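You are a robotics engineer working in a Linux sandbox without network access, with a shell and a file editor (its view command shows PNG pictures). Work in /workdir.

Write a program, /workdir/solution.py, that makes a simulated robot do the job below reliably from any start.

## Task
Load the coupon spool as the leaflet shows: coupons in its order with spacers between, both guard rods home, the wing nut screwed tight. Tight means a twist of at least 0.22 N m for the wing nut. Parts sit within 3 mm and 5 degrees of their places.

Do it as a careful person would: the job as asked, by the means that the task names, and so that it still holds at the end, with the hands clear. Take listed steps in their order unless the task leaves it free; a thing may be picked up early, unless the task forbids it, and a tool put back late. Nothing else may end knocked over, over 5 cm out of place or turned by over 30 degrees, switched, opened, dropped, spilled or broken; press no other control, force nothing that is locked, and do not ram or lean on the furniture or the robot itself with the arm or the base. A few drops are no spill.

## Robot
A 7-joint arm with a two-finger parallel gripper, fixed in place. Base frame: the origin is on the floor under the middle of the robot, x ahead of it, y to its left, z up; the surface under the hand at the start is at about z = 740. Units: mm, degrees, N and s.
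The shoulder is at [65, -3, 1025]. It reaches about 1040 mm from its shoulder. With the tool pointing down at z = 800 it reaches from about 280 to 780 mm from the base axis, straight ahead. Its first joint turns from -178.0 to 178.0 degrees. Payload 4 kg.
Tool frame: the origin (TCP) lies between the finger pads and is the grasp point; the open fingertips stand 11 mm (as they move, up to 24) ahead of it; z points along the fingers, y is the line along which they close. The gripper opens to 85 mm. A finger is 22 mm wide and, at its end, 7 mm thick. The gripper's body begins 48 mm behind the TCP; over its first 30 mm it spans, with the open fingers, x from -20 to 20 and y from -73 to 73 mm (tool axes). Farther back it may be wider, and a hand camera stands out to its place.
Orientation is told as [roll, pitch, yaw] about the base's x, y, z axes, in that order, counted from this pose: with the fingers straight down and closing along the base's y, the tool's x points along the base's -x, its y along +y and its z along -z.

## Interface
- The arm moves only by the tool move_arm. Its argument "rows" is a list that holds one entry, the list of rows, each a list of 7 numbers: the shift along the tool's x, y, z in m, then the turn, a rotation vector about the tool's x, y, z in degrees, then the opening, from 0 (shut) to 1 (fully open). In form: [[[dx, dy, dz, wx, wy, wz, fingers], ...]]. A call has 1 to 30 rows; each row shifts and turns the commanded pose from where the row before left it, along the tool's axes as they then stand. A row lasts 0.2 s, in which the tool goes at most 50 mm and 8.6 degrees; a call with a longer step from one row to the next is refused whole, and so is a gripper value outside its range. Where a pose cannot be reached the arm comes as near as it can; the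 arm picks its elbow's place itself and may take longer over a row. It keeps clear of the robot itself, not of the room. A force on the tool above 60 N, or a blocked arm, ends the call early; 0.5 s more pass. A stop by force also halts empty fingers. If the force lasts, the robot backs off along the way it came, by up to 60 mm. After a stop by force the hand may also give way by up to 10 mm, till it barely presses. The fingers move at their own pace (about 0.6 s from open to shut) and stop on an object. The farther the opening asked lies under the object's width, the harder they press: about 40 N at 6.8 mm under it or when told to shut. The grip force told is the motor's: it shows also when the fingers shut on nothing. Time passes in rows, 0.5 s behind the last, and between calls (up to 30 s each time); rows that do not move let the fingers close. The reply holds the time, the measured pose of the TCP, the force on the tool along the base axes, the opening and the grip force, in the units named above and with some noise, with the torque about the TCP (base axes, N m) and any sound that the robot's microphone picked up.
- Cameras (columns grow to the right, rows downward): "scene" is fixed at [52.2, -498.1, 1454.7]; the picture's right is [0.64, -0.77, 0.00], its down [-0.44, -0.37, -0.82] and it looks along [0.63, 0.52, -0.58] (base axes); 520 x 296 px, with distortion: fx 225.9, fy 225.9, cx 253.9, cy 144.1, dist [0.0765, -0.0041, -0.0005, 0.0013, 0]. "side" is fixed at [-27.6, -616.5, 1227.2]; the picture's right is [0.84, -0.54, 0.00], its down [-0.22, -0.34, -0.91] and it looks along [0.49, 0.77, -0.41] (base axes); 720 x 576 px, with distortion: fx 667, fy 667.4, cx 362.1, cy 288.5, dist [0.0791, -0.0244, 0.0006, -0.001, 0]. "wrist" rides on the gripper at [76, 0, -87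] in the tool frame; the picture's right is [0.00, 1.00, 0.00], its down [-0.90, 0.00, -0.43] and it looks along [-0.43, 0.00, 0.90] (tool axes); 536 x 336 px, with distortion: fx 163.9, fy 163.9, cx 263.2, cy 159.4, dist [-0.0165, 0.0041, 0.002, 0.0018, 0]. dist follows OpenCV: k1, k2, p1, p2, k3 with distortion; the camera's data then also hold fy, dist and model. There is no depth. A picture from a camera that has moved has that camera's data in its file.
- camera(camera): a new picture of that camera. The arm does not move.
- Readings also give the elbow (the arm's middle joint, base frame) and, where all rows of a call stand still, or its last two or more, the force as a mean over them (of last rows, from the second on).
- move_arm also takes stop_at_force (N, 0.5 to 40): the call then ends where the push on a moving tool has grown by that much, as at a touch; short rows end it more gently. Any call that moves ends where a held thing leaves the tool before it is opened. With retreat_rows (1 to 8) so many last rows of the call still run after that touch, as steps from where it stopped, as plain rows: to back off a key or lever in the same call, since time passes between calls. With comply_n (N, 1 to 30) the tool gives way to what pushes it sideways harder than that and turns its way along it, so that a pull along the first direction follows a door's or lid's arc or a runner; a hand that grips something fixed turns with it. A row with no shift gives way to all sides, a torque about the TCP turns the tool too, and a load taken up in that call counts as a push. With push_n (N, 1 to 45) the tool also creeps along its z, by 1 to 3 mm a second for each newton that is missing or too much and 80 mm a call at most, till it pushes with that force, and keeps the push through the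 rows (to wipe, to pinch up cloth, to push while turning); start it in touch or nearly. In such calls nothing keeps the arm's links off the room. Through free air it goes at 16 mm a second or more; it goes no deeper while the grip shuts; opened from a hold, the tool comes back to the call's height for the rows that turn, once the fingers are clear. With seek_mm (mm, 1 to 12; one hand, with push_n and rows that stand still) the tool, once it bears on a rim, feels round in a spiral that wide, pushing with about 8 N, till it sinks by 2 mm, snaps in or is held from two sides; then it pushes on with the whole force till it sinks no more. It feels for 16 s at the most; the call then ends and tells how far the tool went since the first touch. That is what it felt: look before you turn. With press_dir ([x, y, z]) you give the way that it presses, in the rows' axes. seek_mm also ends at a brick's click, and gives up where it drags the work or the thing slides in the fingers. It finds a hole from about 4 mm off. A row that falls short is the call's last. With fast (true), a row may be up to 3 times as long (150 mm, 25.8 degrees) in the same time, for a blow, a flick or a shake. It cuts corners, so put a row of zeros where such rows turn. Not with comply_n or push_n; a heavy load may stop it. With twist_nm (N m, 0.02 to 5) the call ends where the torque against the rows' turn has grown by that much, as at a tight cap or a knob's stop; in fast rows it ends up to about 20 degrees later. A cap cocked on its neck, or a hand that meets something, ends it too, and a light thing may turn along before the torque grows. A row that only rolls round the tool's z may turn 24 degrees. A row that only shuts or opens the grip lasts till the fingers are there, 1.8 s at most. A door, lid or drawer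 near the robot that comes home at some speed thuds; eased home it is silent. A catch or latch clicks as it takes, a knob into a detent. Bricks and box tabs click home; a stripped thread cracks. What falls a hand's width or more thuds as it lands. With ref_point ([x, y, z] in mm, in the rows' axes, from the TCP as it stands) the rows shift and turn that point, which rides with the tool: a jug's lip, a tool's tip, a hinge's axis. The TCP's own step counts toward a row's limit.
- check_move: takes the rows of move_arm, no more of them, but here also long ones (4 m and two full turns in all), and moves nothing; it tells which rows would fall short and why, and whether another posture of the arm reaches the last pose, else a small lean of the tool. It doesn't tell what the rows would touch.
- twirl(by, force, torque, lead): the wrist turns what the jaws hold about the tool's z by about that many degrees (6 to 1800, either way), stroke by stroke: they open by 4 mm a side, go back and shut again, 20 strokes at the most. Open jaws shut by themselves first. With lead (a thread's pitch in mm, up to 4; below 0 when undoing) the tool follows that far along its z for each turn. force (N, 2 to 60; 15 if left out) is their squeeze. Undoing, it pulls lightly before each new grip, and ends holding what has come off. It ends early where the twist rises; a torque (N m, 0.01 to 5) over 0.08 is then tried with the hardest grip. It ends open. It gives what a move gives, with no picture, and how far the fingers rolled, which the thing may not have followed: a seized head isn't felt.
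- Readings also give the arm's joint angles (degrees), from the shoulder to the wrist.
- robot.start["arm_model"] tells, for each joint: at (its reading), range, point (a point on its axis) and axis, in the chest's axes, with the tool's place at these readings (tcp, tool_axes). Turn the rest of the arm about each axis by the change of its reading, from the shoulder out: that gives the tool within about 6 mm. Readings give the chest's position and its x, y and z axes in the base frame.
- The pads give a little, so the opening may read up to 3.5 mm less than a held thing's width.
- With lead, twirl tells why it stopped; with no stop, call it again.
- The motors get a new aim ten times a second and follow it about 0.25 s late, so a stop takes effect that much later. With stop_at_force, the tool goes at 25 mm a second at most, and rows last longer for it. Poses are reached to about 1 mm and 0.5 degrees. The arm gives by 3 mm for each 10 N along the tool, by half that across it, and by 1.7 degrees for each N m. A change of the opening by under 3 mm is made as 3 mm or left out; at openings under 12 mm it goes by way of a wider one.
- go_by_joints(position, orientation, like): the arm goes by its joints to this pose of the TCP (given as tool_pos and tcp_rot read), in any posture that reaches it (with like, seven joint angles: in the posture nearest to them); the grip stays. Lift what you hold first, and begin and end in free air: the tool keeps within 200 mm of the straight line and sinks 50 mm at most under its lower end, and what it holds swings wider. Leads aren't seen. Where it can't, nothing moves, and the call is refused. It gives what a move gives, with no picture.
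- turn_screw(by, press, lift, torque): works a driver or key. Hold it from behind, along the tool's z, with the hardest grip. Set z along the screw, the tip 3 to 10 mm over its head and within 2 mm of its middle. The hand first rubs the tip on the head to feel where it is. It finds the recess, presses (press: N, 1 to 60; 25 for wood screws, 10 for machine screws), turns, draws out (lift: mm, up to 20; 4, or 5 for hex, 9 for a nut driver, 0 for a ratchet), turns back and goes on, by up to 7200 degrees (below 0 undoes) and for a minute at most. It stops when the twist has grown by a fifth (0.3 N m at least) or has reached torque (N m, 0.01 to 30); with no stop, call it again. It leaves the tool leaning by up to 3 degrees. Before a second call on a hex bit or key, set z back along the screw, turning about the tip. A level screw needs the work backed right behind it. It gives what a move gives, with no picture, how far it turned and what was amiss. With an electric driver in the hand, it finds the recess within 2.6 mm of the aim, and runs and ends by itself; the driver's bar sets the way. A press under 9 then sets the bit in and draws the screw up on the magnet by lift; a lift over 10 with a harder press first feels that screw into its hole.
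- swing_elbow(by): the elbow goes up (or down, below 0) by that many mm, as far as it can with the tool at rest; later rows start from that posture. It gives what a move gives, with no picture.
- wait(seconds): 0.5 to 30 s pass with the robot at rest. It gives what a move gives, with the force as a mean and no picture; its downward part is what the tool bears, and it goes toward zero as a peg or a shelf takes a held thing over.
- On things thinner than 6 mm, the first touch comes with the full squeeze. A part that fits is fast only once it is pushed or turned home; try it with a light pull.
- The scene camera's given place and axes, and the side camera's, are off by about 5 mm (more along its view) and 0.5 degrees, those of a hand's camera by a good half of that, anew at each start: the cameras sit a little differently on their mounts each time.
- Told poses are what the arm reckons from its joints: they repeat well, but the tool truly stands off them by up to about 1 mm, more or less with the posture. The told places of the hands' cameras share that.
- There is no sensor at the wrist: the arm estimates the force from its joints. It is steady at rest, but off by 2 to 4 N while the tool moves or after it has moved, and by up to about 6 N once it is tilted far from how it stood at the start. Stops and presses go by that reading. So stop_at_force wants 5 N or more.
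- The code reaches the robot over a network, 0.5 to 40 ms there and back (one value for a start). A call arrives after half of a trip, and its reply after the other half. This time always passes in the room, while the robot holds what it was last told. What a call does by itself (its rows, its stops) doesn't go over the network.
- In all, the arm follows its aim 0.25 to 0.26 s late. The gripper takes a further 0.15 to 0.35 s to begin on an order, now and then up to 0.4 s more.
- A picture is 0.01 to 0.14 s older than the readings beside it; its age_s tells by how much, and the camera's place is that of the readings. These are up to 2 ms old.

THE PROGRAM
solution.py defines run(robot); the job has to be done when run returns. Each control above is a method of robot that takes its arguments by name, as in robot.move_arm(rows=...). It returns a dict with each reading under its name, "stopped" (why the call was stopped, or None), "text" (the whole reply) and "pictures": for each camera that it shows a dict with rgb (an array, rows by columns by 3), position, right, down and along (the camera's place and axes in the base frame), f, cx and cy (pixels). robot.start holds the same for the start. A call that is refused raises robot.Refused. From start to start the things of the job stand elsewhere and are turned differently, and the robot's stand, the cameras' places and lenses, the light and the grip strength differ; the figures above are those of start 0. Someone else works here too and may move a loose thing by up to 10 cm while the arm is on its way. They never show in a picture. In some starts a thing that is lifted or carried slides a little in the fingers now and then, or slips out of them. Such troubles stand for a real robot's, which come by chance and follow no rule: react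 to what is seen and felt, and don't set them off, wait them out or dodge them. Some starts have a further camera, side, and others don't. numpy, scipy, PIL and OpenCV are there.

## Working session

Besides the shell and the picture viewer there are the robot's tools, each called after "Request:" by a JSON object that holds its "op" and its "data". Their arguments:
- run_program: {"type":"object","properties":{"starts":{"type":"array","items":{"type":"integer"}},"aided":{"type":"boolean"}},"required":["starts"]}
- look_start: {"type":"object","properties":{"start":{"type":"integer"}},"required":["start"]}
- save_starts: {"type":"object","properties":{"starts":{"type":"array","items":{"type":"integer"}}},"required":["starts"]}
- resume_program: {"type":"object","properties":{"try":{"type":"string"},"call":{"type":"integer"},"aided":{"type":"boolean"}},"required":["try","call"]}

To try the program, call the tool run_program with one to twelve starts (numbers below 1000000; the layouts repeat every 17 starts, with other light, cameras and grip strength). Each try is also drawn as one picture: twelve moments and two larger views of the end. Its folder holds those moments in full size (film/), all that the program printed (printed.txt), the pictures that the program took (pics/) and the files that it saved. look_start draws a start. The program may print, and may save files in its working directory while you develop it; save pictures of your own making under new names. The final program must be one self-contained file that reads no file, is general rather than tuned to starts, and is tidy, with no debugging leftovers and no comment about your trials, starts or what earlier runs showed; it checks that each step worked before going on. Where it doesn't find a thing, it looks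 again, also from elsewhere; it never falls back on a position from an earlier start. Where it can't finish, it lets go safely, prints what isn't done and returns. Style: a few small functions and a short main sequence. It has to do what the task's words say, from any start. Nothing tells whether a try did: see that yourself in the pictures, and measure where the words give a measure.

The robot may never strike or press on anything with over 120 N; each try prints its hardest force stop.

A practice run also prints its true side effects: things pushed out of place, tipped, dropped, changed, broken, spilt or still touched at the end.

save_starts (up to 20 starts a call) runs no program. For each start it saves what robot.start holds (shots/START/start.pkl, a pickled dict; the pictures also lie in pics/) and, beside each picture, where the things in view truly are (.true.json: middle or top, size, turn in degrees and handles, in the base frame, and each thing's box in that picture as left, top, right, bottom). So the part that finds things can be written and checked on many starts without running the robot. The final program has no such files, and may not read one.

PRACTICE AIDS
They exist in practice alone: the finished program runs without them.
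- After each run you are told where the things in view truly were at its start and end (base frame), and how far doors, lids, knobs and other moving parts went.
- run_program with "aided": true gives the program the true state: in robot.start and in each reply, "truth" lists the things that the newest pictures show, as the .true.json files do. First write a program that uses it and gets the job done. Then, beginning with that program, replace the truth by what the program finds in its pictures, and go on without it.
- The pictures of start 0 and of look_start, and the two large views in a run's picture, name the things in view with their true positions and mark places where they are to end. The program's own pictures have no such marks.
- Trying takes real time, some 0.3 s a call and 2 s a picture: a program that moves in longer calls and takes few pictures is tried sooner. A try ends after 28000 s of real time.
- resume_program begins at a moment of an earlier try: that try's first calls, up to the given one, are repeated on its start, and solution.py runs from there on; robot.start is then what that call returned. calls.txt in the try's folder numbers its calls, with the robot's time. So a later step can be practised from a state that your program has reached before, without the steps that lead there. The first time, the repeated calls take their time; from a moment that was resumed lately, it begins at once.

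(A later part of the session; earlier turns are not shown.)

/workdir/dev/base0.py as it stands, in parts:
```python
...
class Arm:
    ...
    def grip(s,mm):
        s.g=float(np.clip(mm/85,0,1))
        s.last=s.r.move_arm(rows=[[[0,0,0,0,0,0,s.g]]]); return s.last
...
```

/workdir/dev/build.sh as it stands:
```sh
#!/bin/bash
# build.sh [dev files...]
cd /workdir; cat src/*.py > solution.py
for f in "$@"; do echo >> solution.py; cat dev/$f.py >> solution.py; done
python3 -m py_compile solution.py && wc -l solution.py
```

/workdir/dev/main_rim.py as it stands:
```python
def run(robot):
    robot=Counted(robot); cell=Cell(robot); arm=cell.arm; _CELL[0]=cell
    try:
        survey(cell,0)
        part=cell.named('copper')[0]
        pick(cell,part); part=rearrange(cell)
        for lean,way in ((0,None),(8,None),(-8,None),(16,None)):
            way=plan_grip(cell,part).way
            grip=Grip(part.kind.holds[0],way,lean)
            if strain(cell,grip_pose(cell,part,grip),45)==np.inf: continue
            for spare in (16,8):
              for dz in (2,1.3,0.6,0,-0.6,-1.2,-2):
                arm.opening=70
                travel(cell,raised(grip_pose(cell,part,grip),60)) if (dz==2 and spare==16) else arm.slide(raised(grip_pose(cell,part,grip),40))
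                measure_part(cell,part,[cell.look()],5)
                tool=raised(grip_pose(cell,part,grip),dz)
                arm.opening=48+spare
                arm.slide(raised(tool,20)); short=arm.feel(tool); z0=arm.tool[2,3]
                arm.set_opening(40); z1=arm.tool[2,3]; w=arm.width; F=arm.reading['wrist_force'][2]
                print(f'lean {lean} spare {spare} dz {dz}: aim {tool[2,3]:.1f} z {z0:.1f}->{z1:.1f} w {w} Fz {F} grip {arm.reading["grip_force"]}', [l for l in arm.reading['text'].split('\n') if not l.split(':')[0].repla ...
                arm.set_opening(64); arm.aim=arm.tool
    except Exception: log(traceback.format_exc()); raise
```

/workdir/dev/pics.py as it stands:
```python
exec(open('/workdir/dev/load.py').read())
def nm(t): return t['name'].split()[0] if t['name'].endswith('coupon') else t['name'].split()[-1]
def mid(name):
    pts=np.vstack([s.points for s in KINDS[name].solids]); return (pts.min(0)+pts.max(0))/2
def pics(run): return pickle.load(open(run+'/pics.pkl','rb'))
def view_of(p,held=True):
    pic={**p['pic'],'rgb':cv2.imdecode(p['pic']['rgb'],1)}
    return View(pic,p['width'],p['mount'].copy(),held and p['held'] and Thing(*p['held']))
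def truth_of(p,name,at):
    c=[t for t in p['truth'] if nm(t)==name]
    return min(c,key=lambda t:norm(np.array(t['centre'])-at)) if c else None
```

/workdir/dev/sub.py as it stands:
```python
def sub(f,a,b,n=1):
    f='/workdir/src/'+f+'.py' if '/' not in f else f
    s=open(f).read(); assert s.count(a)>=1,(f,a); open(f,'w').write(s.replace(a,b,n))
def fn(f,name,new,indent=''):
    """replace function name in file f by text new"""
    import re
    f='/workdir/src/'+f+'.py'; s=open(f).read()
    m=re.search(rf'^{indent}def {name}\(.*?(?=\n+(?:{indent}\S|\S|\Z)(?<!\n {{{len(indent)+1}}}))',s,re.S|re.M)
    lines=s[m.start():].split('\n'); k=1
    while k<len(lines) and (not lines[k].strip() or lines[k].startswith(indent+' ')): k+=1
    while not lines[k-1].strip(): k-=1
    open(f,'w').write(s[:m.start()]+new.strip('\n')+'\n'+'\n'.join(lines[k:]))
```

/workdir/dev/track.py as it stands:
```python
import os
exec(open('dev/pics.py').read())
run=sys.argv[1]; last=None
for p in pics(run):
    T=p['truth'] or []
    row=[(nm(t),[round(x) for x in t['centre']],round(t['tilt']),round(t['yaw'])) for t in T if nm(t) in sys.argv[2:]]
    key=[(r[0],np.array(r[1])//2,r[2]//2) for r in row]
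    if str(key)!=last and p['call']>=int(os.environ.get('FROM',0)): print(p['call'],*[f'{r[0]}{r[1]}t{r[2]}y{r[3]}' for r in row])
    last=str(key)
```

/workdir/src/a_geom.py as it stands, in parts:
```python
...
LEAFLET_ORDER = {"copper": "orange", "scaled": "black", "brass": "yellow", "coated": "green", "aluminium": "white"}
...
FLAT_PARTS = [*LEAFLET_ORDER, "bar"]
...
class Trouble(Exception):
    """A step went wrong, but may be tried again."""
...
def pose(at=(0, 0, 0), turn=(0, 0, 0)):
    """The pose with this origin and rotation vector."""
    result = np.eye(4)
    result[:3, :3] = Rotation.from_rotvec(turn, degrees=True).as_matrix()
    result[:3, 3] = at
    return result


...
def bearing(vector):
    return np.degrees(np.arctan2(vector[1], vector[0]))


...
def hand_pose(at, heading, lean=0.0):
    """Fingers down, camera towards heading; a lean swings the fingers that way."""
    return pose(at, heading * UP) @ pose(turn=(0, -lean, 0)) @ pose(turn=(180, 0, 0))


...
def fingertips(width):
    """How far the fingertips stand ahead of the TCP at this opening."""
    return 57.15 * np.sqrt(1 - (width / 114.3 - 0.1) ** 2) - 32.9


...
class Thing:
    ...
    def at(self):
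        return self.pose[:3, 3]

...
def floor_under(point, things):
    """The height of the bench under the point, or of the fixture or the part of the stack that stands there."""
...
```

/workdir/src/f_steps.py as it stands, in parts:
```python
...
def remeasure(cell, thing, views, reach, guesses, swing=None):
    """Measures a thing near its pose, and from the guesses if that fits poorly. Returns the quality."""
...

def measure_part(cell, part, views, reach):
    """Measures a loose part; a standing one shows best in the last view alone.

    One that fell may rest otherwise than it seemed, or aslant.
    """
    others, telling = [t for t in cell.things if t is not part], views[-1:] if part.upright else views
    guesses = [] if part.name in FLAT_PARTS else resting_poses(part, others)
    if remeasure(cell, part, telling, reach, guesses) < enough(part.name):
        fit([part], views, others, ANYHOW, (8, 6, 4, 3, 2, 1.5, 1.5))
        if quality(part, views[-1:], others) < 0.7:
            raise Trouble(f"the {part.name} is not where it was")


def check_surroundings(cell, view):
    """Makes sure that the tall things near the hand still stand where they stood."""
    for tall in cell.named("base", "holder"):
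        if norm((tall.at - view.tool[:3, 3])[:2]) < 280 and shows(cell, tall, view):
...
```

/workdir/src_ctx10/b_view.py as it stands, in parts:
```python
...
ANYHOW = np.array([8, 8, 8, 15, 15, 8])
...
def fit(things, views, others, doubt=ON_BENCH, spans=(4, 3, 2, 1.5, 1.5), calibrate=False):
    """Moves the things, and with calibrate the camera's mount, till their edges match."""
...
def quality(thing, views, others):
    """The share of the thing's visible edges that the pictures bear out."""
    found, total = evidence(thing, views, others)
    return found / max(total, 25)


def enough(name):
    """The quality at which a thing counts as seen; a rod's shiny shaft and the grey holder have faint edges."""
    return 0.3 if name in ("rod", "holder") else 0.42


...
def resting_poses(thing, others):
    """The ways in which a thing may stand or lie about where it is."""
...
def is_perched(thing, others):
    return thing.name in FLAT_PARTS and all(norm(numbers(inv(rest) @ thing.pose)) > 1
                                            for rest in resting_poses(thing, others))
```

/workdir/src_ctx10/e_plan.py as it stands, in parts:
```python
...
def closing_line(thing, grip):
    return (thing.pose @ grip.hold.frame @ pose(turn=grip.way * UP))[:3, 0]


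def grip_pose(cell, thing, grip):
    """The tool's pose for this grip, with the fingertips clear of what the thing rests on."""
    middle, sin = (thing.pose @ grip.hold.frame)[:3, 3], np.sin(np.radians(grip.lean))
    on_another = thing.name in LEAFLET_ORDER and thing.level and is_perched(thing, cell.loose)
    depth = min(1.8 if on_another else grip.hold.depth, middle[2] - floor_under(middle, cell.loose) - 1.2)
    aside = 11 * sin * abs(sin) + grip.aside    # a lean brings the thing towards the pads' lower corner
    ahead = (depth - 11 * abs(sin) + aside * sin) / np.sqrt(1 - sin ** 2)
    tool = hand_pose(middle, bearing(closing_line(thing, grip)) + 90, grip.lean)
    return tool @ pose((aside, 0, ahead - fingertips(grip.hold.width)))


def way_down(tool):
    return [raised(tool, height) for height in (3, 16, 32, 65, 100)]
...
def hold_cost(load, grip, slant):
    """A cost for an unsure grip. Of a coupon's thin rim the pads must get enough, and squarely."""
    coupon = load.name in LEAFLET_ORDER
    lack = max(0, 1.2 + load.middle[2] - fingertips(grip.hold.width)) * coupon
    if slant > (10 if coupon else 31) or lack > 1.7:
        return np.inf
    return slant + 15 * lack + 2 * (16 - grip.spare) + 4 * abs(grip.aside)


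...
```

```bash
cd /workdir && for r in 180 182; do grep "^lean" runs/049_start$r/printed.txt | cut -d'[' -f1; echo; done
```

```text
lean 0 spare 16 dz 2: aim 764.4 z 764.0->764.3 w 48.5 Fz -0.2 grip 27.9 
lean 0 spare 16 dz 1.3: aim 763.7 z 763.0->763.2 w 48.7 Fz 0.4 grip 28.6 
lean 0 spare 16 dz 0.6: aim 763.0 z 762.9->763.1 w 48.7 Fz -0.1 grip 22.3 
lean 0 spare 16 dz 0: aim 762.4 z 762.7->763.0 w 48.7 Fz 1.2 grip 22.3 
lean 0 spare 16 dz -0.6: aim 761.8 z 761.2->761.5 w 48.7 Fz 0.1 grip 23.2 
lean 0 spare 16 dz -1.2: aim 761.2 z 761.4->761.6 w 49.2 Fz -0.9 grip 22.8 
lean 0 spare 16 dz -2: aim 760.4 z 759.6->761.5 w 49.2 Fz 1.6 grip 23.1 
lean 0 spare 8 dz 2: aim 764.4 z 763.7->767.6 w 40.3 Fz 2.5 grip 0.0 
lean 0 spare 8 dz 1.3: aim 763.7 z 762.3->762.6 w 49.2 Fz -0.2 grip 22.3 
lean 0 spare 8 dz 0.6: aim 763.0 z 762.9->763.1 w 49.7 Fz 0.8 grip 22.3 
lean 0 spare 8 dz 0: aim 762.4 z 762.5->762.6 w 49.7 Fz 0.3 grip 22.3 
lean 0 spare 8 dz -0.6: aim 761.8 z 761.6->761.9 w 49.7 Fz 0.2 grip 27.1 
lean 0 spare 8 dz -1.2: aim 761.2 z 761.0->761.4 w 49.7 Fz -0.3 grip 22.8 
lean 0 spare 8 dz -2: aim 760.4 z 760.3->761.6 w 49.7 Fz 3.2 grip 27.5 
lean 8 spare 16 dz 2: aim 765.8 z 765.8->768.8 w 40.3 Fz 1.6 grip 0.0 
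lean 8 spare 16 dz 1.3: aim 765.1 z 765.7->768.6 w 40.3 Fz 2.9 grip 0.3 
lean 8 spare 16 dz 0.6: aim 764.4 z 764.5->768.7 w 40.3 Fz 3.6 grip 0.7 
lean 8 spare 16 dz 0: aim 763.8 z 761.4->762.7 w 49.7 Fz 2.6 grip 23.0 
lean 8 spare 16 dz -0.6: aim 763.2 z 762.8->763.1 w 49.7 Fz 0.6 grip 22.7 
lean 8 spare 16 dz -1.2: aim 762.6 z 761.8->762.7 w 49.7 Fz 0.1 grip 21.9 
lean 8 spare 16 dz -2: aim 761.8 z 761.5->762.5 w 49.7 Fz 1.7 grip 27.7 
lean 8 spare 8 dz 2: aim 765.8 z 765.4->768.7 w 40.3 Fz 2.3 grip 0.2 
lean 8 spare 8 dz 1.3: aim 765.1 z 765.1->768.5 w 40.3 Fz 3.4 grip 0.2 
lean 8 spare 8 dz 0.6: aim 764.4 z 763.8->768.6 w 40.8 Fz 5.4 grip 0.6 
lean 8 spare 8 dz 0: aim 763.8 z 762.2->762.9 w 49.7 Fz 1.9 grip 22.0 
lean 8 spare 8 dz -0.6: aim 763.2 z 763.2->763.3 w 49.7 Fz -0.1 grip 22.0 
lean 8 spare 8 dz -1.2: aim 762.6 z 762.3->762.7 w 49.7 Fz 0.8 grip 27.5 
lean 8 spare 8 dz -2: aim 761.8 z 761.9->762.9 w 49.7 Fz 1.7 grip 22.2 
lean -8 spare 16 dz 2: aim 765.8 z 765.7->768.7 w 40.3 Fz 1.8 grip 0.3 
lean -8 spare 16 dz 1.3: aim 765.1 z 765.4->768.6 w 40.8 Fz 1.7 grip 0.4 
lean -8 spare 16 dz 0.6: aim 764.4 z 763.7->768.9 w 39.6 Fz 2.3 grip 0.0 
lean -8 spare 16 dz 0: aim 763.8 z 761.9->763.4 w 49.7 Fz 0.3 grip 24.6 
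lean -8 spare 16 dz -0.6: aim 763.2 z 763.8->763.6 w 49.7 Fz -0.5 grip 21.5 
lean -8 spare 16 dz -1.2: aim 762.6 z 762.4->762.9 w 49.7 Fz -0.2 grip 25.0 
lean -8 spare 16 dz -2: aim 761.8 z 761.0->762.8 w 49.7 Fz 0.8 grip 27.1 
lean -8 spare 8 dz 2: aim 765.8 z 765.8->768.4 w 40.8 Fz 3.6 grip 1.0 
lean -8 spare 8 dz 1.3: aim 765.1 z 764.9->768.5 w 40.3 Fz 2.5 grip 0.2 
lean -8 spare 8 dz 0.6: aim 764.4 z 763.3->763.3 w 49.7 Fz -1.3 grip 22.8 
lean -8 spare 8 dz 0: aim 763.8 z 764.0->768.8 w 40.8 Fz 4.2 grip 0.3 
lean -8 spare 8 dz -0.6: aim 763.2 z 762.2->762.9 w 49.7 Fz 0.9 grip 24.1 
lean -8 spare 8 dz -1.2: aim 762.6 z 762.0->763.4 w 49.7 Fz 1.2 grip 22.4 
lean -8 spare 8 dz -2: aim 761.8 z 761.3->762.9 w 49.2 Fz 2.4 grip 27.7 
lean 16 spare 16 dz 2: aim 766.7 z 766.9->769.2 w 40.3 Fz 3.3 grip 0.1 
lean 16 spare 16 dz 1.3: aim 766.0 z 765.6->769.5 w 40.3 Fz 2.7 grip 0.0 
lean 16 spare 16 dz 0.6: aim 765.3 z 764.9->769.3 w 40.8 Fz 2.6 grip 0.7 

lean 0 spare 16 dz 2: aim 764.4 z 764.5->766.6 w 40.9 Fz 4.6 grip 1.0 
lean 0 spare 16 dz 1.3: aim 763.7 z 763.8->766.7 w 40.0 Fz 4.4 grip 0.9 
lean 0 spare 16 dz 0.6: aim 763.0 z 761.5->761.7 w 48.4 Fz 0.9 grip 35.3 
lean 0 spare 16 dz 0: aim 762.4 z 762.2->762.4 w 48.4 Fz 1.3 grip 34.9 
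lean 0 spare 16 dz -0.6: aim 761.8 z 761.7->761.9 w 48.4 Fz 2.1 grip 34.7 
lean 0 spare 16 dz -1.2: aim 761.2 z 761.0->761.0 w 48.4 Fz -0.3 grip 35.2 
lean 0 spare 16 dz -2: aim 760.4 z 760.2->760.6 w 48.4 Fz 0.7 grip 35.1 
lean 0 spare 8 dz 2: aim 764.4 z 763.8->766.6 w 40.3 Fz 3.7 grip 0.3 
lean 0 spare 8 dz 1.3: aim 763.7 z 763.1->766.5 w 40.9 Fz 4.0 grip 0.0 
lean 0 spare 8 dz 0.6: aim 763.0 z 761.8->762.1 w 48.7 Fz -0.3 grip 35.6 
lean 0 spare 8 dz 0: aim 762.4 z 762.2->762.4 w 48.7 Fz 1.8 grip 29.6 
lean 0 spare 8 dz -0.6: aim 761.8 z 761.4->761.6 w 49.3 Fz 2.7 grip 29.1 
lean 0 spare 8 dz -1.2: aim 761.2 z 761.5->761.7 w 48.7 Fz 1.4 grip 35.8 
lean 0 spare 8 dz -2: aim 760.4 z 759.8->760.6 w 48.7 Fz 1.0 grip 29.0 
lean 8 spare 16 dz 2: aim 765.8 z 765.9->768.0 w 40.0 Fz 0.7 grip 0.1 
```

```bash
cd /workdir && python3 - <<'E'
import sys; sys.path.insert(0,'dev')
from sub import *
fn('e_plan','grip_pose','''def grip_pose(cell, thing, grip):
    """The tool's pose for this grip. The fingertips stay clear of what the thing rests on; by a coupon they brush it."""
    middle, sin = (thing.pose @ grip.hold.frame)[:3, 3], np.sin(np.radians(grip.lean))
    coupon = thing.name in LEAFLET_ORDER
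    on_another = coupon and thing.level and is_perched(thing, cell.loose)
    floor = thing.at[2] if on_another else floor_under(middle, cell.loose)
    depth = min(grip.hold.depth, middle[2] - floor + (0.5 if coupon else -1.2))
    aside = 11 * sin * abs(sin) + grip.aside    # a lean brings the thing towards the pads' lower corner
    ahead = (depth - 11 * abs(sin) + aside * sin) / np.sqrt(1 - sin ** 2)
    tool = hand_pose(middle, bearing(closing_line(thing, grip)) + 90, grip.lean)
    return tool @ pose((aside, 0, ahead - fingertips(grip.hold.width)))
''')
sub('e_plan','''The fingertips stay clear of what the thing rests on; by a coupon they brush it."""''','''The fingertips clear what the thing rests on; by a coupon they brush it."""''')
sub('e_plan','''    lack = max(0, 1.2 + load.middle[2] - fingertips(grip.hold.width)) * coupon
    if slant > (10 if coupon else 31) or lack > 1.7:''','''    lack = max(0, 2 + load.middle[2] - fingertips(grip.hold.width)) * coupon
    if slant > (10 if coupon else 31) or lack > 1.2:''')
fn('f_steps','measure_part','''def measure_part(cell, part, views, reach):
    """Measures a loose part; a standing one shows best in the last view alone.

    One that fell may rest otherwise than it seemed, or aslant.
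    """
    others, telling = [t for t in cell.things if t is not part], views[-1:] if part.upright else views
    guesses = [] if part.name in FLAT_PARTS else resting_poses(part, others)
    support = remeasure(cell, part, telling, reach, guesses)
    if support < enough(part.name) or is_perched(part, others) and len(views) > 1:
        trial = Thing(part.name, part.pose)
        fit([trial], views, others, ANYHOW, (8, 6, 4, 3, 2, 1.5, 1.5)[3 * (support > enough(part.name)):])
        if quality(trial, views[-1:], others) > max(support, 0.7):
            part.pose = trial.pose
        elif support < enough(part.name):
            raise Trouble(f"the {part.name} is not where it was")
''')
E
awk 'length>120' src/*.py; dev/build.sh hook_log hook_drop2
```

```text
1638 solution.py
```

Request:
{"op": "run_program", "data": {"starts": [180,181,182,183,184,185,186,187,188,189], "aided": true}}

```text
start 180: the program ran to its end; ended at 1197 s after 792 calls; force stops 0; side effects: none; picture: runs/050_start180/film.png
truly, at the start (base frame, mm): spool base middle [417.0, 342.0, 817.0], turned 28.0 degrees; copper disc coupon middle [195.0, 380.0, 764.0], turned 132.0 degrees; spool spacer middle [381.0, 118.0, 747.0], turned 124.0 degrees; scaled disc coupon middle [231.0, 528.0, 764.0], turned 132.0 degrees; spool spacer middle [451.0, 116.0, 747.0], turned 145.0 degrees; brass disc coupon middle [106.0, 415.0, 764.0], turned 132.0 degrees; spool spacer middle [418.0, 74.0, 747.0], turned 136.0 degrees; coated disc coupon middle [257.0, 436.0, 764.0], turned 132.0 degrees; spool spacer middle [497.0, 219.0, 747.0], turned -62.0 degrees; aluminium disc coupon middle [169.0, 472.0, 764.0], turned 132.0 degrees; spool spacer middle [516.0, 177.0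, 747.0], turned -128.0 degrees; top bar middle [302.0, 205.0, 745.0], turned 81.0 degrees; guard rod middle [643.0, 221.0, 818.0], turned 98.0 degrees; guard rod middle [651.0, 161.0, 818.0], turned 98.0 degrees; wing nut middle [479.0, 274.0, 752.0], turned 37.0 degrees; coupon peg board middle [197.0, 440.0, 754.0], turned -48.0 degrees
truly, at the end (base frame, mm): spool base middle [417.0, 343.0, 817.0], turned 26.0 degrees; copper disc coupon middle [417.0, 343.0, 773.0], turned 107.0 degrees; spool spacer middle [417.0, 343.0, 820.0], turned 160.0 degrees; scaled disc coupon middle [418.0, 343.0, 792.0], turned 102.0 degrees; spool spacer middle [417.0, 343.0, 839.0], turned 164.0 degrees; brass disc coupon middle [418.0, 342.0, 811.0], turned 102.0 degrees; spool spacer middle [417.0, 343.0, 858.0], turned 160.0 degrees; coated disc coupon middle [417.0, 343.0, 830.0], turned 16.0 degrees; spool spacer middle [417.0, 343.0, 783.0], turned -106.0 degrees; aluminium disc coupon middle [417.0, 343.0, 849.0], turned 129.0 degrees; spool spacer middle [416.0, 343.0, 802.0], turned -110.0 degrees; top bar middle [417.0, 343.0, 870.0], turned 25.0 degrees; guard rod middle [472.0, 369.0, 819.0], turned 115.0 degrees; guard rod middle [363.0, 317.0, 819.0], turned 113.0 degrees; wing nut middle [417.0, 343.0, 887.0], turned -3.0 degrees; coupon peg board middle [197.0, 440.0, 754.0], turned -48.0 degrees
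Trouble with the brass: staged
Trouble with the brass: staged
Trouble with the brass: the brass is not where it was
Trouble with the brass: the part slipped out of the fingers
The spool is loaded and its nut is tight.

start 181: the program ran to its end; ended at 936 s after 653 calls; force stops 0; side effects: none; picture: runs/050_start181/film.png
truly, at the start (base frame, mm): spool base middle [384.0, 365.0, 817.0], turned -76.0 degrees; copper disc coupon middle [210.0, 425.0, 764.0], turned 136.0 degrees; spool spacer middle [354.0, 140.0, 747.0], turned 142.0 degrees; scaled disc coupon middle [236.0, 575.0, 764.0], turned 136.0 degrees; spool spacer middle [385.0, 112.0, 747.0], turned 134.0 degrees; brass disc coupon middle [119.0, 454.0, 764.0], turned 136.0 degrees; spool spacer middle [493.0, 92.0, 747.0], turned -62.0 degrees; coated disc coupon middle [269.0, 485.0, 764.0], turned 136.0 degrees; spool spacer middle [403.0, 195.0, 747.0], turned 142.0 degrees; aluminium disc coupon middle [177.0, 514.0, 764.0], turned 136.0 degrees; spool spacer middle [443.0, 118.0, 747.0], turned 140.0 degrees; top bar middle [290.0, 286.0, 745.0], turned 134.0 degrees; guard rod middle [547.0, 173.0, 818.0], turned 141.0 degrees; guard rod middle [594.0, 136.0, 818.0], turned 141.0 degrees; wing nut middle [485.0, 290.0, 752.0], turned 62.0 degrees; rod holder middle [569.0, 154.0, 760.0], turned -39.0 degrees
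truly, at the end (base frame, mm): spool base middle [383.0, 365.0, 817.0], turned -78.0 degrees; copper disc coupon middle [383.0, 365.0, 773.0], turned 102.0 degrees; spool spacer middle [383.0, 365.0, 801.0], turned -167.0 degrees; scaled disc coupon middle [383.0, 365.0, 792.0], turned 102.0 degrees; spool spacer middle [384.0, 365.0, 820.0], turned 161.0 degrees; brass disc coupon middle [383.0, 365.0, 811.0], turned 100.0 degrees; spool spacer middle [384.0, 366.0, 858.0], turned -23.0 degrees; coated disc coupon middle [383.0, 366.0, 830.0], turned -49.0 degrees; spool spacer middle [384.0, 365.0, 783.0], turned 156.0 degrees; aluminium disc coupon middle [383.0, 366.0, 849.0], turned 98.0 degrees; spool spacer middle [384.0, 366.0, 839.0], turned 179.0 degrees; top bar middle [383.0, 365.0, 870.0], turned 102.0 degrees; guard rod middle [395.0, 306.0, 819.0], turned 158.0 degrees; guard rod middle [371.0, 424.0, 819.0], turned 176.0 degrees; wing nut middle [383.0, 365.0, 887.0], turned 5.0 degrees; leaflet middle [522.0, 581.0, 873.0], turned -32.0 degrees
Trouble with the coated: staged
The spool is loaded and its nut is tight.

start 182: the program ran to its end; ended at 1596 s after 966 calls; force stops 0; side effects: none; picture: runs/050_start182/film.png
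truly, at the start (base frame, mm): spool base middle [501.0, 475.0, 817.0], turned 30.0 degrees; copper disc coupon middle [259.0, 564.0, 764.0], turned 120.0 degrees; spool spacer middle [522.0, 353.0, 747.0], turned -21.0 degrees; scaled disc coupon middle [324.0, 702.0, 764.0], turned 120.0 degrees; spool spacer middle [475.0, 201.0, 747.0], turned 157.0 degrees; brass disc coupon middle [179.0, 617.0, 764.0], turned 120.0 degrees; spool spacer middle [636.0, 204.0, 747.0], turned 149.0 degrees; coated disc coupon middle [331.0, 606.0, 764.0], turned 120.0 degrees; spool spacer middle [457.0, 248.0, 747.0], turned 156.0 degrees; aluminium disc coupon middle [252.0, 659.0, 764.0], turned 120.0 degrees; spool spacer middle [549.0, 234.0, 747.0], turned 154.0 degrees; top bar middle [339.0, 349.0, 745.0], turned 139.0 degrees; guard rod middle [643.0, 356.0, 818.0], turned 109.0 degrees; guard rod middle [662.0, 299.0, 818.0], turned 109.0 degrees; wing nut middle [540.0, 296.0, 752.0], turned 27.0 degrees; coupon peg board middle [273.0, 622.0, 754.0], turned -60.0 degrees
truly, at the end (base frame, mm): spool base middle [503.0, 472.0, 817.0], turned 21.0 degrees; copper disc coupon middle [503.0, 472.0, 773.0], turned 56.0 degrees; spool spacer middle [503.0, 472.0, 783.0], turned -27.0 degrees; scaled disc coupon middle [503.0, 472.0, 792.0], turned 79.0 degrees; spool spacer middle [503.0, 473.0, 839.0], turned 155.0 degrees; brass disc coupon middle [503.0, 473.0, 811.0], turned -133.0 degrees; spool spacer middle [502.0, 473.0, 858.0], turned 154.0 degrees; coated disc coupon middle [502.0, 472.0, 830.0], turned 94.0 degrees; spool spacer middle [503.0, 473.0, 801.0], turned 125.0 degrees; aluminium disc coupon middle [502.0, 473.0, 849.0], turned 104.0 degrees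; spool spacer middle [503.0, 473.0, 820.0], turned 155.0 degrees; top bar middle [503.0, 473.0, 870.0], turned 20.0 degrees; guard rod middle [560.0, 493.0, 819.0], turned 107.0 degrees; guard rod middle [447.0, 452.0, 819.0], turned 119.0 degrees; wing nut middle [503.0, 472.0, 887.0], turned 55.0 degrees; rod holder middle [651.0, 328.0, 760.0], turned -71.0 degrees
Trouble with the copper: staged
Trouble with the brass: staged
Trouble with the brass: the brass is not where it was
Trouble with the brass: the brass was not found
Trouble with the brass: the brass was not found
Trouble with the brass: the brass was not found
Trouble with the brass: the brass was not gripped squarely
Trouble with the nut: the part slipped out of the fingers
The spool is loaded and its nut is tight.

start 183: the program ran to its end; ended at 1213 s after 778 calls; force stops 0; side effects: none; picture: runs/050_start183/film.png
truly, at the start (base frame, mm): spool base middle [523.0, -38.0, 817.0], turned 126.0 degrees; copper disc coupon middle [402.0, 147.0, 764.0], turned 108.0 degrees; spool spacer middle [443.0, -162.0, 747.0], turned -92.0 degrees; scaled disc coupon middle [497.0, 267.0, 764.0], turned 108.0 degrees; spool spacer middle [255.0, -169.0, 747.0], turned 92.0 degrees; brass disc coupon middle [336.0, 216.0, 764.0], turned 108.0 degrees; spool spacer middle [281.0, -222.0, 747.0], turned 57.0 degrees; coated disc coupon middle [482.0, 172.0, 764.0], turned 108.0 degrees; spool spacer middle [370.0, -164.0, 747.0], turned 128.0 degrees; aluminium disc coupon middle [416.0, 241.0, 764.0], turned 108.0 degrees; spool spacer middle [448.0, -217.0, 747.0], turned 165.0 degrees; top bar middle [318.0, -53.0, 745.0], turned 73.0 degrees; guard rod middle [611.0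, -290.0, 818.0], turned 53.0 degrees; guard rod middle [574.0, -338.0, 818.0], turned 53.0 degrees; wing nut middle [539.0, -222.0, 752.0], turned 5.0 degrees; rod holder middle [592.0, -312.0, 760.0], turned -127.0 degrees
truly, at the end (base frame, mm): spool base middle [523.0, -37.0, 817.0], turned 121.0 degrees; copper disc coupon middle [523.0, -37.0, 773.0], turned 65.0 degrees; spool spacer middle [523.0, -37.0, 783.0], turned -73.0 degrees; scaled disc coupon middle [523.0, -38.0, 792.0], turned -19.0 degrees; spool spacer middle [524.0, -37.0, 839.0], turned 132.0 degrees; brass disc coupon middle [523.0, -37.0, 811.0], turned 43.0 degrees; spool spacer middle [523.0, -37.0, 858.0], turned 74.0 degrees; coated disc coupon middle [524.0, -37.0, 830.0], turned 73.0 degrees; spool spacer middle [523.0, -38.0, 820.0], turned 130.0 degrees; aluminium disc coupon middle [523.0, -37.0, 849.0], turned -167.0 degrees; spool spacer middle [523.0, -37.0, 801.0], turned 175.0 degrees; top bar middle [523.0, -37.0, 870.0], turned 120.0 degrees; guard rod middle [553.0, -89.0, 819.0], turned 61.0 degrees; guard rod middle [493.0, 15.0, 819.0], turned 87.0 degrees; wing nut middle [523.0, -37.0, 887.0], turned -150.0 degrees; coupon peg board middle [430.0, 200.0, 754.0], turned -72.0 degrees
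Trouble with the scaled: staged
Trouble with the scaled: staged
Trouble with the scaled: the scaled was not found
The spool is loaded and its nut is tight.

start 184: the program ran to its end; ended at 1339 s after 869 calls; force stops 0; side effects: none; picture: runs/050_start184/film.png
truly, at the start (base frame, mm): spool base middle [420.0, 415.0, 817.0], turned 119.0 degrees; copper disc coupon middle [259.0, 515.0, 764.0], turned 143.0 degrees; spool spacer middle [379.0, 243.0, 747.0], turned 103.0 degrees; scaled disc coupon middle [267.0, 668.0, 764.0], turned 143.0 degrees; spool spacer middle [378.0, 175.0, 747.0], turned -54.0 degrees; brass disc coupon middle [165.0, 534.0, 764.0], turned 143.0 degrees; spool spacer middle [602.0, 103.0, 747.0], turned 126.0 degrees; coated disc coupon middle [310.0, 582.0, 764.0], turned 143.0 degrees; spool spacer middle [419.0, 191.0, 747.0], turned -133.0 degrees; aluminium disc coupon middle [216.0, 601.0, 764.0], turned 143.0 degrees; spool spacer middle [623.0, 175.0, 747.0], turned 150.0 degrees; top bar middle [154.0, 378.0, 745.0], turned 141.0 degrees; guard rod middle [684.0, 319.0, 818.0], turned 115.0 degrees; guard rod middle [710.0, 264.0, 818.0], turned 115.0 degrees; wing nut middle [560.0, 230.0, 749.0], turned -173.0 degrees; coupon peg board middle [250.0, 575.0, 754.0], turned -37.0 degrees
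truly, at the end (base frame, mm): spool base middle [420.0, 415.0, 817.0], turned 106.0 degrees; copper disc coupon middle [419.0, 416.0, 773.0], turned 91.0 degrees; spool spacer middle [420.0, 416.0, 783.0], turned 90.0 degrees; scaled disc coupon middle [419.0, 415.0, 792.0], turned 16.0 degrees; spool spacer middle [420.0, 415.0, 820.0], turned -63.0 degrees; brass disc coupon middle [421.0, 415.0, 811.0], turned 65.0 degrees; spool spacer middle [420.0, 415.0, 858.0], turned 124.0 degrees; coated disc coupon middle [420.0, 415.0, 830.0], turned 112.0 degrees; spool spacer middle [420.0, 414.0, 801.0], turned -134.0 degrees; aluminium disc coupon middle [420.0, 415.0, 849.0], turned 152.0 degrees; spool spacer middle [420.0, 415.0, 839.0], turned 161.0 degrees; top bar middle [420.0, 415.0, 870.0], turned 104.0 degrees; guard rod middle [436.0, 358.0, 819.0], turned 104.0 degrees; guard rod middle [404.0, 473.0, 819.0], turned 137.0 degrees; wing nut middle [420.0, 415.0, 887.0], turned 105.0 degrees; coupon peg board middle [250.0, 575.0, 754.0], turned -38.0 degrees
Trouble with the scaled: staged
Trouble with the scaled: the scaled was not gripped squarely
Trouble with the scaled: the scaled was not gripped squarely
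Trouble with the brass: staged
Trouble with the aluminium: the aluminium was not found
The spool is loaded and its nut is tight.

start 185: the program ran to its end; ended at 1140 s after 762 calls; force stops 0; side effects: none; picture: runs/050_start185/film.png
truly, at the start (base frame, mm): spool base middle [471.0, 432.0, 817.0], turned 23.0 degrees; copper disc coupon middle [247.0, 532.0, 764.0], turned 114.0 degrees; spool spacer middle [394.0, 155.0, 747.0], turned 103.0 degrees; scaled disc coupon middle [327.0, 662.0, 764.0], turned 114.0 degrees; spool spacer middle [488.0, 122.0, 747.0], turned 141.0 degrees; brass disc coupon middle [174.0, 593.0, 764.0], turned 114.0 degrees; spool spacer middle [566.0, 210.0, 747.0], turned 89.0 degrees; coated disc coupon middle [324.0, 566.0, 764.0], turned 114.0 degrees; spool spacer middle [465.0, 212.0, 747.0], turned 153.0 degrees; aluminium disc coupon middle [250.0, 627.0, 764.0], turned 114.0 degrees; spool spacer middle [580.0, 132.0, 747.0], turned 159.0 degrees; top bar middle [328.0, 295.0, 745.0], turned -87.0 degrees; guard rod middle [702.0, 280.0, 818.0], turned 96.0 degrees; guard rod middle [708.0, 221.0, 818.0], turned 96.0 degrees; wing nut middle [496.0, 270.0, 749.0], turned -137.0 degrees; rod holder middle [704.0, 251.0, 760.0], turned -84.0 degrees
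truly, at the end (base frame, mm): spool base middle [472.0, 431.0, 817.0], turned 21.0 degrees; copper disc coupon middle [471.0, 432.0, 773.0], turned 87.0 degrees; spool spacer middle [472.0, 431.0, 820.0], turned 122.0 degrees; scaled disc coupon middle [472.0, 432.0, 792.0], turned 102.0 degrees; spool spacer middle [472.0, 432.0, 839.0], turned 174.0 degrees; brass disc coupon middle [472.0, 432.0, 811.0], turned 82.0 degrees; spool spacer middle [472.0, 431.0, 802.0], turned 109.0 degrees; coated disc coupon middle [472.0, 432.0, 830.0], turned 104.0 degrees; spool spacer middle [472.0, 432.0, 783.0], turned 175.0 degrees; aluminium disc coupon middle [472.0, 432.0, 849.0], turned 114.0 degrees; spool spacer middle [471.0, 432.0, 858.0], turned -165.0 degrees; top bar middle [472.0, 431.0, 870.0], turned -160.0 degrees; guard rod middle [528.0, 452.0, 819.0], turned 112.0 degrees; guard rod middle [416.0, 411.0, 819.0], turned 129.0 degrees; wing nut middle [472.0, 431.0, 887.0], turned 77.0 degrees; coupon peg board middle [268.0, 588.0, 754.0], turned -66.0 degrees
Trouble with the spacer: the spacer is not where it was
Trouble with the brass: staged
The spool is loaded and its nut is tight.

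start 186: the program ran to its end; ended at 1220 s after 792 calls; force stops 0; side effects: none; picture: runs/050_start186/film.png
truly, at the start (base frame, mm): spool base middle [447.0, 522.0, 817.0], turned -70.0 degrees; copper disc coupon middle [229.0, 570.0, 764.0], turned 139.0 degrees; spool spacer middle [427.0, 308.0, 747.0], turned 164.0 degrees; scaled disc coupon middle [246.0, 721.0, 764.0], turned 139.0 degrees; spool spacer middle [418.0, 186.0, 747.0], turned 146.0 degrees; brass disc coupon middle [136.0, 594.0, 764.0], turned 139.0 degrees; spool spacer middle [589.0, 134.0, 747.0], turned 143.0 degrees; coated disc coupon middle [283.0, 633.0, 764.0], turned 139.0 degrees; spool spacer middle [328.0, 249.0, 747.0], turned 138.0 degrees; aluminium disc coupon middle [191.0, 658.0, 764.0], turned 139.0 degrees; spool spacer middle [481.0, 336.0, 747.0], turned 128.0 degrees; top bar middle [341.0, 397.0, 745.0], turned -156.0 degrees; guard rod middle [597.0, 306.0, 818.0], turned 164.0 degrees; guard rod middle [654.0, 289.0, 818.0], turned 164.0 degrees; wing nut middle [578.0, 419.0, 752.0], turned 36.0 degrees; rod holder middle [624.0, 297.0, 760.0], turned -16.0 degrees
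truly, at the end (base frame, mm): spool base middle [447.0, 523.0, 817.0], turned -79.0 degrees; copper disc coupon middle [447.0, 522.0, 773.0], turned 69.0 degrees; spool spacer middle [447.0, 523.0, 801.0], turned 160.0 degrees; scaled disc coupon middle [447.0, 523.0, 792.0], turned 125.0 degrees; spool spacer middle [447.0, 523.0, 839.0], turned 156.0 degrees; brass disc coupon middle [446.0, 523.0, 811.0], turned -81.0 degrees; spool spacer middle [447.0, 523.0, 858.0], turned 164.0 degrees; coated disc coupon middle [446.0, 523.0, 830.0], turned 89.0 degrees; spool spacer middle [447.0, 523.0, 820.0], turned 128.0 degrees; aluminium disc coupon middle [447.0, 523.0, 849.0], turned 125.0 degrees; spool spacer middle [447.0, 523.0, 783.0], turned 131.0 degrees; top bar middle [447.0, 523.0, 870.0], turned -80.0 degrees; guard rod middle [458.0, 464.0, 819.0], turned 57.0 degrees; guard rod middle [436.0, 582.0, 819.0], turned -171.0 degrees; wing nut middle [447.0, 523.0, 887.0], turned -95.0 degrees; leaflet middle [644.0, 648.0, 873.0], turned -37.0 degrees
Trouble with the copper: staged
Trouble with the scaled: staged
Trouble with the rod: the part slipped out of the fingers
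The spool is loaded and its nut is tight.

start 187: the program ran to its end; ended at 1161 s after 756 calls; force stops 0; side effects: none; picture: runs/050_start187/film.png
truly, at the start (base frame, mm): spool base middle [475.0, 111.0, 817.0], turned -95.0 degrees; copper disc coupon middle [442.0, 294.0, 764.0], turned 98.0 degrees; spool spacer middle [302.0, 62.0, 747.0], turned 104.0 degrees; scaled disc coupon middle [554.0, 397.0, 764.0], turned 98.0 degrees; spool spacer middle [364.0, 30.0, 747.0], turned 80.0 degrees; brass disc coupon middle [388.0, 373.0, 764.0], turned 98.0 degrees; spool spacer middle [283.0, -127.0, 747.0], turned 113.0 degrees; coated disc coupon middle [525.0, 305.0, 764.0], turned 98.0 degrees; spool spacer middle [288.0, -57.0, 747.0], turned 94.0 degrees; aluminium disc coupon middle [471.0, 385.0, 764.0], turned 98.0 degrees; spool spacer middle [424.0, -128.0, 747.0], turned -120.0 degrees; top bar middle [572.0, 23.0, 745.0], turned -94.0 degrees; guard rod middle [499.0, -121.0, 818.0], turned 80.0 degrees; guard rod middle [489.0, -180.0, 818.0], turned 80.0 degrees; wing nut middle [425.0, -26.0, 752.0], turned -6.0 degrees; coupon peg board middle [477.0, 342.0, 754.0], turned -82.0 degrees
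truly, at the end (base frame, mm): spool base middle [477.0, 111.0, 817.0], turned -102.0 degrees; copper disc coupon middle [477.0, 111.0, 773.0], turned 65.0 degrees; spool spacer middle [477.0, 111.0, 801.0], turned 91.0 degrees; scaled disc coupon middle [477.0, 111.0, 792.0], turned 64.0 degrees; spool spacer middle [477.0, 111.0, 783.0], turned 97.0 degrees; brass disc coupon middle [477.0, 111.0, 811.0], turned 69.0 degrees; spool spacer middle [477.0, 111.0, 858.0], turned 143.0 degrees; coated disc coupon middle [477.0, 111.0, 830.0], turned 119.0 degrees; spool spacer middle [477.0, 111.0, 839.0], turned 111.0 degrees; aluminium disc coupon middle [477.0, 111.0, 849.0], turned -17.0 degrees; spool spacer middle [477.0, 111.0, 820.0], turned 43.0 degrees; top bar middle [476.0, 111.0, 870.0], turned -103.0 degrees; guard rod middle [463.0, 53.0, 819.0], turned 87.0 degrees; guard rod middle [490.0, 170.0, 819.0], turned 120.0 degrees; wing nut middle [477.0, 111.0, 887.0], turned -40.0 degrees; coupon peg board middle [477.0, 342.0, 754.0], turned -82.0 degrees
Trouble with the brass: staged
Trouble with the coated: staged
Trouble with the coated: the coated is not where it was
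The spool is loaded and its nut is tight.

start 188: the program ran to its end; ended at 1484 s after 926 calls; force stops 0; side effects: none; picture: runs/050_start188/film.png
truly, at the start (base frame, mm): spool base middle [468.0, 369.0, 817.0], turned 54.0 degrees; copper disc coupon middle [305.0, 532.0, 764.0], turned 104.0 degrees; spool spacer middle [487.0, 127.0, 747.0], turned 100.0 degrees; scaled disc coupon middle [406.0, 647.0, 764.0], turned 104.0 degrees; spool spacer middle [614.0, 225.0, 747.0], turned 105.0 degrees; brass disc coupon middle [243.0, 605.0, 764.0], turned 104.0 degrees; spool spacer middle [701.0, 122.0, 747.0], turned 148.0 degrees; coated disc coupon middle [387.0, 553.0, 764.0], turned 104.0 degrees; spool spacer middle [649.0, 277.0, 747.0], turned 143.0 degrees; aluminium disc coupon middle [325.0, 626.0, 764.0], turned 104.0 degrees; spool spacer middle [560.0, 279.0, 747.0], turned 159.0 degrees; top bar middle [381.0, 254.0, 745.0], turned 135.0 degrees; guard rod middle [754.0, 272.0, 818.0], turned 108.0 degrees; guard rod middle [772.0, 215.0, 818.0], turned 108.0 degrees; wing nut middle [576.0, 357.0, 752.0], turned 26.0 degrees; coupon peg board middle [335.0, 585.0, 754.0], turned -76.0 degrees
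truly, at the end (base frame, mm): spool base middle [468.0, 368.0, 817.0], turned 46.0 degrees; copper disc coupon middle [468.0, 368.0, 773.0], turned -156.0 degrees; spool spacer middle [468.0, 368.0, 839.0], turned 116.0 degrees; scaled disc coupon middle [468.0, 368.0, 792.0], turned 67.0 degrees; spool spacer middle [467.0, 368.0, 820.0], turned 122.0 degrees; brass disc coupon middle [467.0, 368.0, 811.0], turned 129.0 degrees; spool spacer middle [468.0, 368.0, 858.0], turned 163.0 degrees; coated disc coupon middle [468.0, 368.0, 830.0], turned 72.0 degrees; spool spacer middle [467.0, 368.0, 801.0], turned 146.0 degrees; aluminium disc coupon middle [468.0, 368.0, 849.0], turned 82.0 degrees; spool spacer middle [468.0, 367.0, 783.0], turned 150.0 degrees; top bar middle [468.0, 368.0, 870.0], turned -135.0 degrees; guard rod middle [426.0, 325.0, 819.0], turned 110.0 degrees; guard rod middle [510.0, 410.0, 819.0], turned 108.0 degrees; wing nut middle [468.0, 368.0, 887.0], turned -16.0 degrees; leaflet middle [754.0, 590.0, 873.0], turned -46.0 degrees
Trouble with the copper: staged
Trouble with the copper: the copper was not found
Trouble with the copper: the copper was not found
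Trouble with the copper: the copper was not found
Trouble with the copper: the part slipped out of the fingers
Trouble with the copper: the copper was not found
Trouble with the copper: the copper was not found
Trouble with the brass: staged
The spool is loaded and its nut is tight.

start 189: the program ran to its end; ended at 1002 s after 680 calls; force stops 0; side effects: none; picture: runs/050_start189/film.png
truly, at the start (base frame, mm): spool base middle [634.0, 19.0, 817.0], turned 166.0 degrees; copper disc coupon middle [565.0, 293.0, 764.0], turned 82.0 degrees; spool spacer middle [445.0, -60.0, 747.0], turned -13.0 degrees; scaled disc coupon middle [701.0, 362.0, 764.0], turned 82.0 degrees; spool spacer middle [493.0, -72.0, 747.0], turned 102.0 degrees; brass disc coupon middle [534.0, 384.0, 764.0], turned 82.0 degrees; spool spacer middle [590.0, -254.0, 747.0], turned 104.0 degrees; coated disc coupon middle [648.0, 282.0, 764.0], turned 82.0 degrees; spool spacer middle [536.0, -114.0, 747.0], turned 85.0 degrees; aluminium disc coupon middle [618.0, 373.0, 764.0], turned 82.0 degrees; spool spacer middle [606.0, -168.0, 747.0], turned 115.0 degrees; top bar middle [445.0, 79.0, 745.0], turned 99.0 degrees; guard rod middle [710.0, -198.0, 818.0], turned 90.0 degrees; guard rod middle [710.0, -258.0, 818.0], turned 90.0 degrees; wing nut middle [646.0, -107.0, 752.0], turned 6.0 degrees; coupon peg board middle [612.0, 330.0, 754.0], turned -98.0 degrees
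truly, at the end (base frame, mm): spool base middle [632.0, 20.0, 817.0], turned 155.0 degrees; copper disc coupon middle [632.0, 20.0, 773.0], turned 49.0 degrees; spool spacer middle [632.0, 20.0, 839.0], turned -12.0 degrees; scaled disc coupon middle [631.0, 19.0, 792.0], turned 46.0 degrees; spool spacer middle [631.0, 20.0, 801.0], turned 112.0 degrees; brass disc coupon middle [632.0, 19.0, 811.0], turned 22.0 degrees; spool spacer middle [632.0, 19.0, 858.0], turned 122.0 degrees; coated disc coupon middle [632.0, 20.0, 830.0], turned 112.0 degrees; spool spacer middle [632.0, 20.0, 783.0], turned 81.0 degrees; aluminium disc coupon middle [632.0, 20.0, 849.0], turned -148.0 degrees; spool spacer middle [631.0, 20.0, 820.0], turned 145.0 degrees; top bar middle [632.0, 20.0, 870.0], turned -25.0 degrees; guard rod middle [686.0, -6.0, 819.0], turned 100.0 degrees; guard rod middle [578.0, 45.0, 819.0], turned 97.0 degrees; wing nut middle [632.0, 20.0, 887.0], turned -146.0 degrees; leaflet middle [896.0, 74.0, 873.0], turned -89.0 degrees
Trouble with the coated: staged
The spool is loaded and its nut is tight.
```

```bash
cd /workdir; for r in runs/050_*; do echo $r $(grep VERDICT $r/log.txt | cut -d' ' -f3-17); done; python3 dev/track.py 050_start188 copper 2>&1 | head -30; python3 dev/track.py 050_start182 brass | head -30;  grep -n "PRINT\|found" runs/050_start188/log.txt | cut -c1-150 | sed -n 1,50p
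```

```text
runs/050_start180 cop773 spa783 sca792 spa802 bra811 spa820 coa830t180 spa839 alu849 spa858 bar870y-1 nut887 rod819/1.1 rod819/0.3 base
runs/050_start181 cop773 spa783 sca792 spa801 bra811 spa820 coa830t180 spa839 alu849 spa858 bar870y0 nut887 rod819/0.6 rod819/0.6 base
runs/050_start182 cop773 spa783 sca792 spa801 bra811t180 spa820 coa830 spa839 alu849 spa858 bar870y-1 nut887 rod819/1.1 rod819/1.5 base
runs/050_start183 cop773 spa783 sca792 spa801 bra811 spa820 coa830 spa839 alu849 spa858 bar870y-1 nut887 rod819/1.1 rod819/1.1 base
runs/050_start184 cop773 spa783 sca792t180 spa801 bra811 spa820 coa830 spa839 alu849t180 spa858 bar870y-2 nut887 rod819/0.9 rod819/0.6 base
runs/050_start185 cop773 spa783 sca792 spa802 bra811t180 spa820 coa830 spa839 alu849 spa858 bar870y-1 nut887 rod819/0.5 rod819/1.5 base
runs/050_start186 cop773 spa783 sca792 spa801 bra811 spa820 coa830 spa839 alu849 spa858 bar870y-1 nut887 rod819/0.5 rod819/0.5 base
runs/050_start187 cop773 spa783 sca792 spa801 bra811 spa820 coa830 spa839 alu849 spa858 bar870y-1 nut887 rod819/1.7 rod819/0.6 base
runs/050_start188 cop773 spa783 sca792 spa801 bra811 spa820 coa830 spa839 alu849 spa858 bar870y-1 nut887 rod819/0.4 rod819/1.2 base
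runs/050_start189 cop773 spa783 sca792 spa801 bra811 spa820 coa830t180 spa839 alu849 spa858 bar870y0 nut887 rod819/0.7 rod819/0.5 base
Traceback (most recent call last):
  File "/workdir/dev/track.py", line 4, in <module>
    for p in pics(run):
             ~~~~^^^^^
  File "<string>", line 5, in pics
FileNotFoundError: [Errno 2] No such file or directory: '050_start188/pics.pkl'
14:[21] found base[470, 375, 740] board[331, 589, 740] holder[767, 249, 740] leaflet[693, 537, 740] 
20:[29] found bar[384, 261, 740] 
24:[29] found base[468, 369, 740] board[335, 583, 740] holder[761, 244, 740] leaflet[692, 530, 740] 
25:[29] found copper[305, 532, 762] brass[243, 604, 762] coated[386, 552, 762] aluminium[324, 625, 762] bar[380, 253, 740] nut[576, 356, 740] spacer[4
42:[40] PRINT DROP copper over aluminium 32 z 873.0
43:[40] PRINT Trouble with the copper: staged
58:[62] found base[467, 369, 740] board[335, 582, 740] holder[761, 244, 740] leaflet[692, 530, 740] 
65:[71] found brass[243, 604, 762] coated[387, 552, 762] aluminium[325, 624, 762] bar[380, 253, 740] nut[576, 356, 740] spacer[614, 225, 740] spacer[6
76:[76] PRINT Trouble with the copper: the copper was not found
91:[98] found base[467, 369, 740] board[335, 583, 740] holder[761, 244, 740] leaflet[692, 530, 740] 
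97:[106] found brass[243, 604, 762] coated[386, 553, 762] aluminium[325, 624, 762] bar[381, 253, 740] nut[576, 356, 740] spacer[487, 126, 740] spacer[
108:[111] PRINT Trouble with the copper: the copper was not found
123:[133] found base[467, 369, 740] board[335, 582, 740] holder[761, 244, 740] leaflet[692, 530, 740] 
128:[140] found brass[243, 604, 762] coated[387, 552, 762] aluminium[325, 624, 762] bar[380, 253, 740] nut[576, 356, 740] spacer[648, 276, 740] spacer
139:[145] PRINT Trouble with the copper: the copper was not found
153:[166] found base[467, 369, 740] board[335, 582, 740] holder[761, 244, 740] leaflet[692, 530, 740] 
159:[174] found copper[299, 667, 748] brass[243, 604, 762] coated[386, 552, 762] aluminium[325, 624, 762] bar[381, 253, 740] nut[576, 356, 740] spacer
182:[187] PRINT Trouble with the copper: the part slipped out of the fingers
196:[208] found base[468, 369, 740] board[335, 582, 740] holder[761, 244, 740] leaflet[692, 530, 740] 
202:[216] found brass[243, 605, 762] coated[387, 553, 762] aluminium[325, 624, 762] bar[380, 253, 740] nut[576, 356, 740] spacer[648, 276, 740] spacer
213:[221] PRINT Trouble with the copper: the copper was not found
228:[243] found base[467, 369, 740] board[335, 583, 740] holder[761, 244, 740] leaflet[692, 530, 740] 
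234:[251] found brass[243, 605, 762] coated[387, 553, 762] aluminium[325, 624, 762] bar[381, 253, 740] nut[576, 356, 740] spacer[649, 276, 740] spacer
245:[256] PRINT Trouble with the copper: the copper was not found
260:[278] found base[467, 369, 740] board[335, 582, 740] holder[761, 244, 740] leaflet[692, 530, 740] 
265:[285] found copper[301, 673, 745] brass[243, 605, 762] coated[387, 553, 762] aluminium[325, 624, 762] bar[381, 253, 740] nut[576, 356, 740] spacer
431:[380] PRINT DROP brass over aluminium 27 z 881.0
432:[380] PRINT Trouble with the brass: staged
447:[402] found base[467, 369, 740] board[335, 583, 740] holder[761, 244, 740] leaflet[692, 530, 740] 
454:[411] found brass[277, 592, 750] coated[387, 553, 762] aluminium[320, 622, 765] bar[381, 253, 740] nut[576, 356, 740] spacer[614, 225, 740] spacer
1249:[924] PRINT The spool is loaded and its nut is tight.Traceback (most recent call last):
  File "/workdir/dev/track.py", line 4, in <module>
    for p in pics(run):
             ~~~~^^^^^
  File "<string>", line 5, in pics
FileNotFoundError: [Errno 2] No such file or directory: '050_start182/pics.pkl'
```

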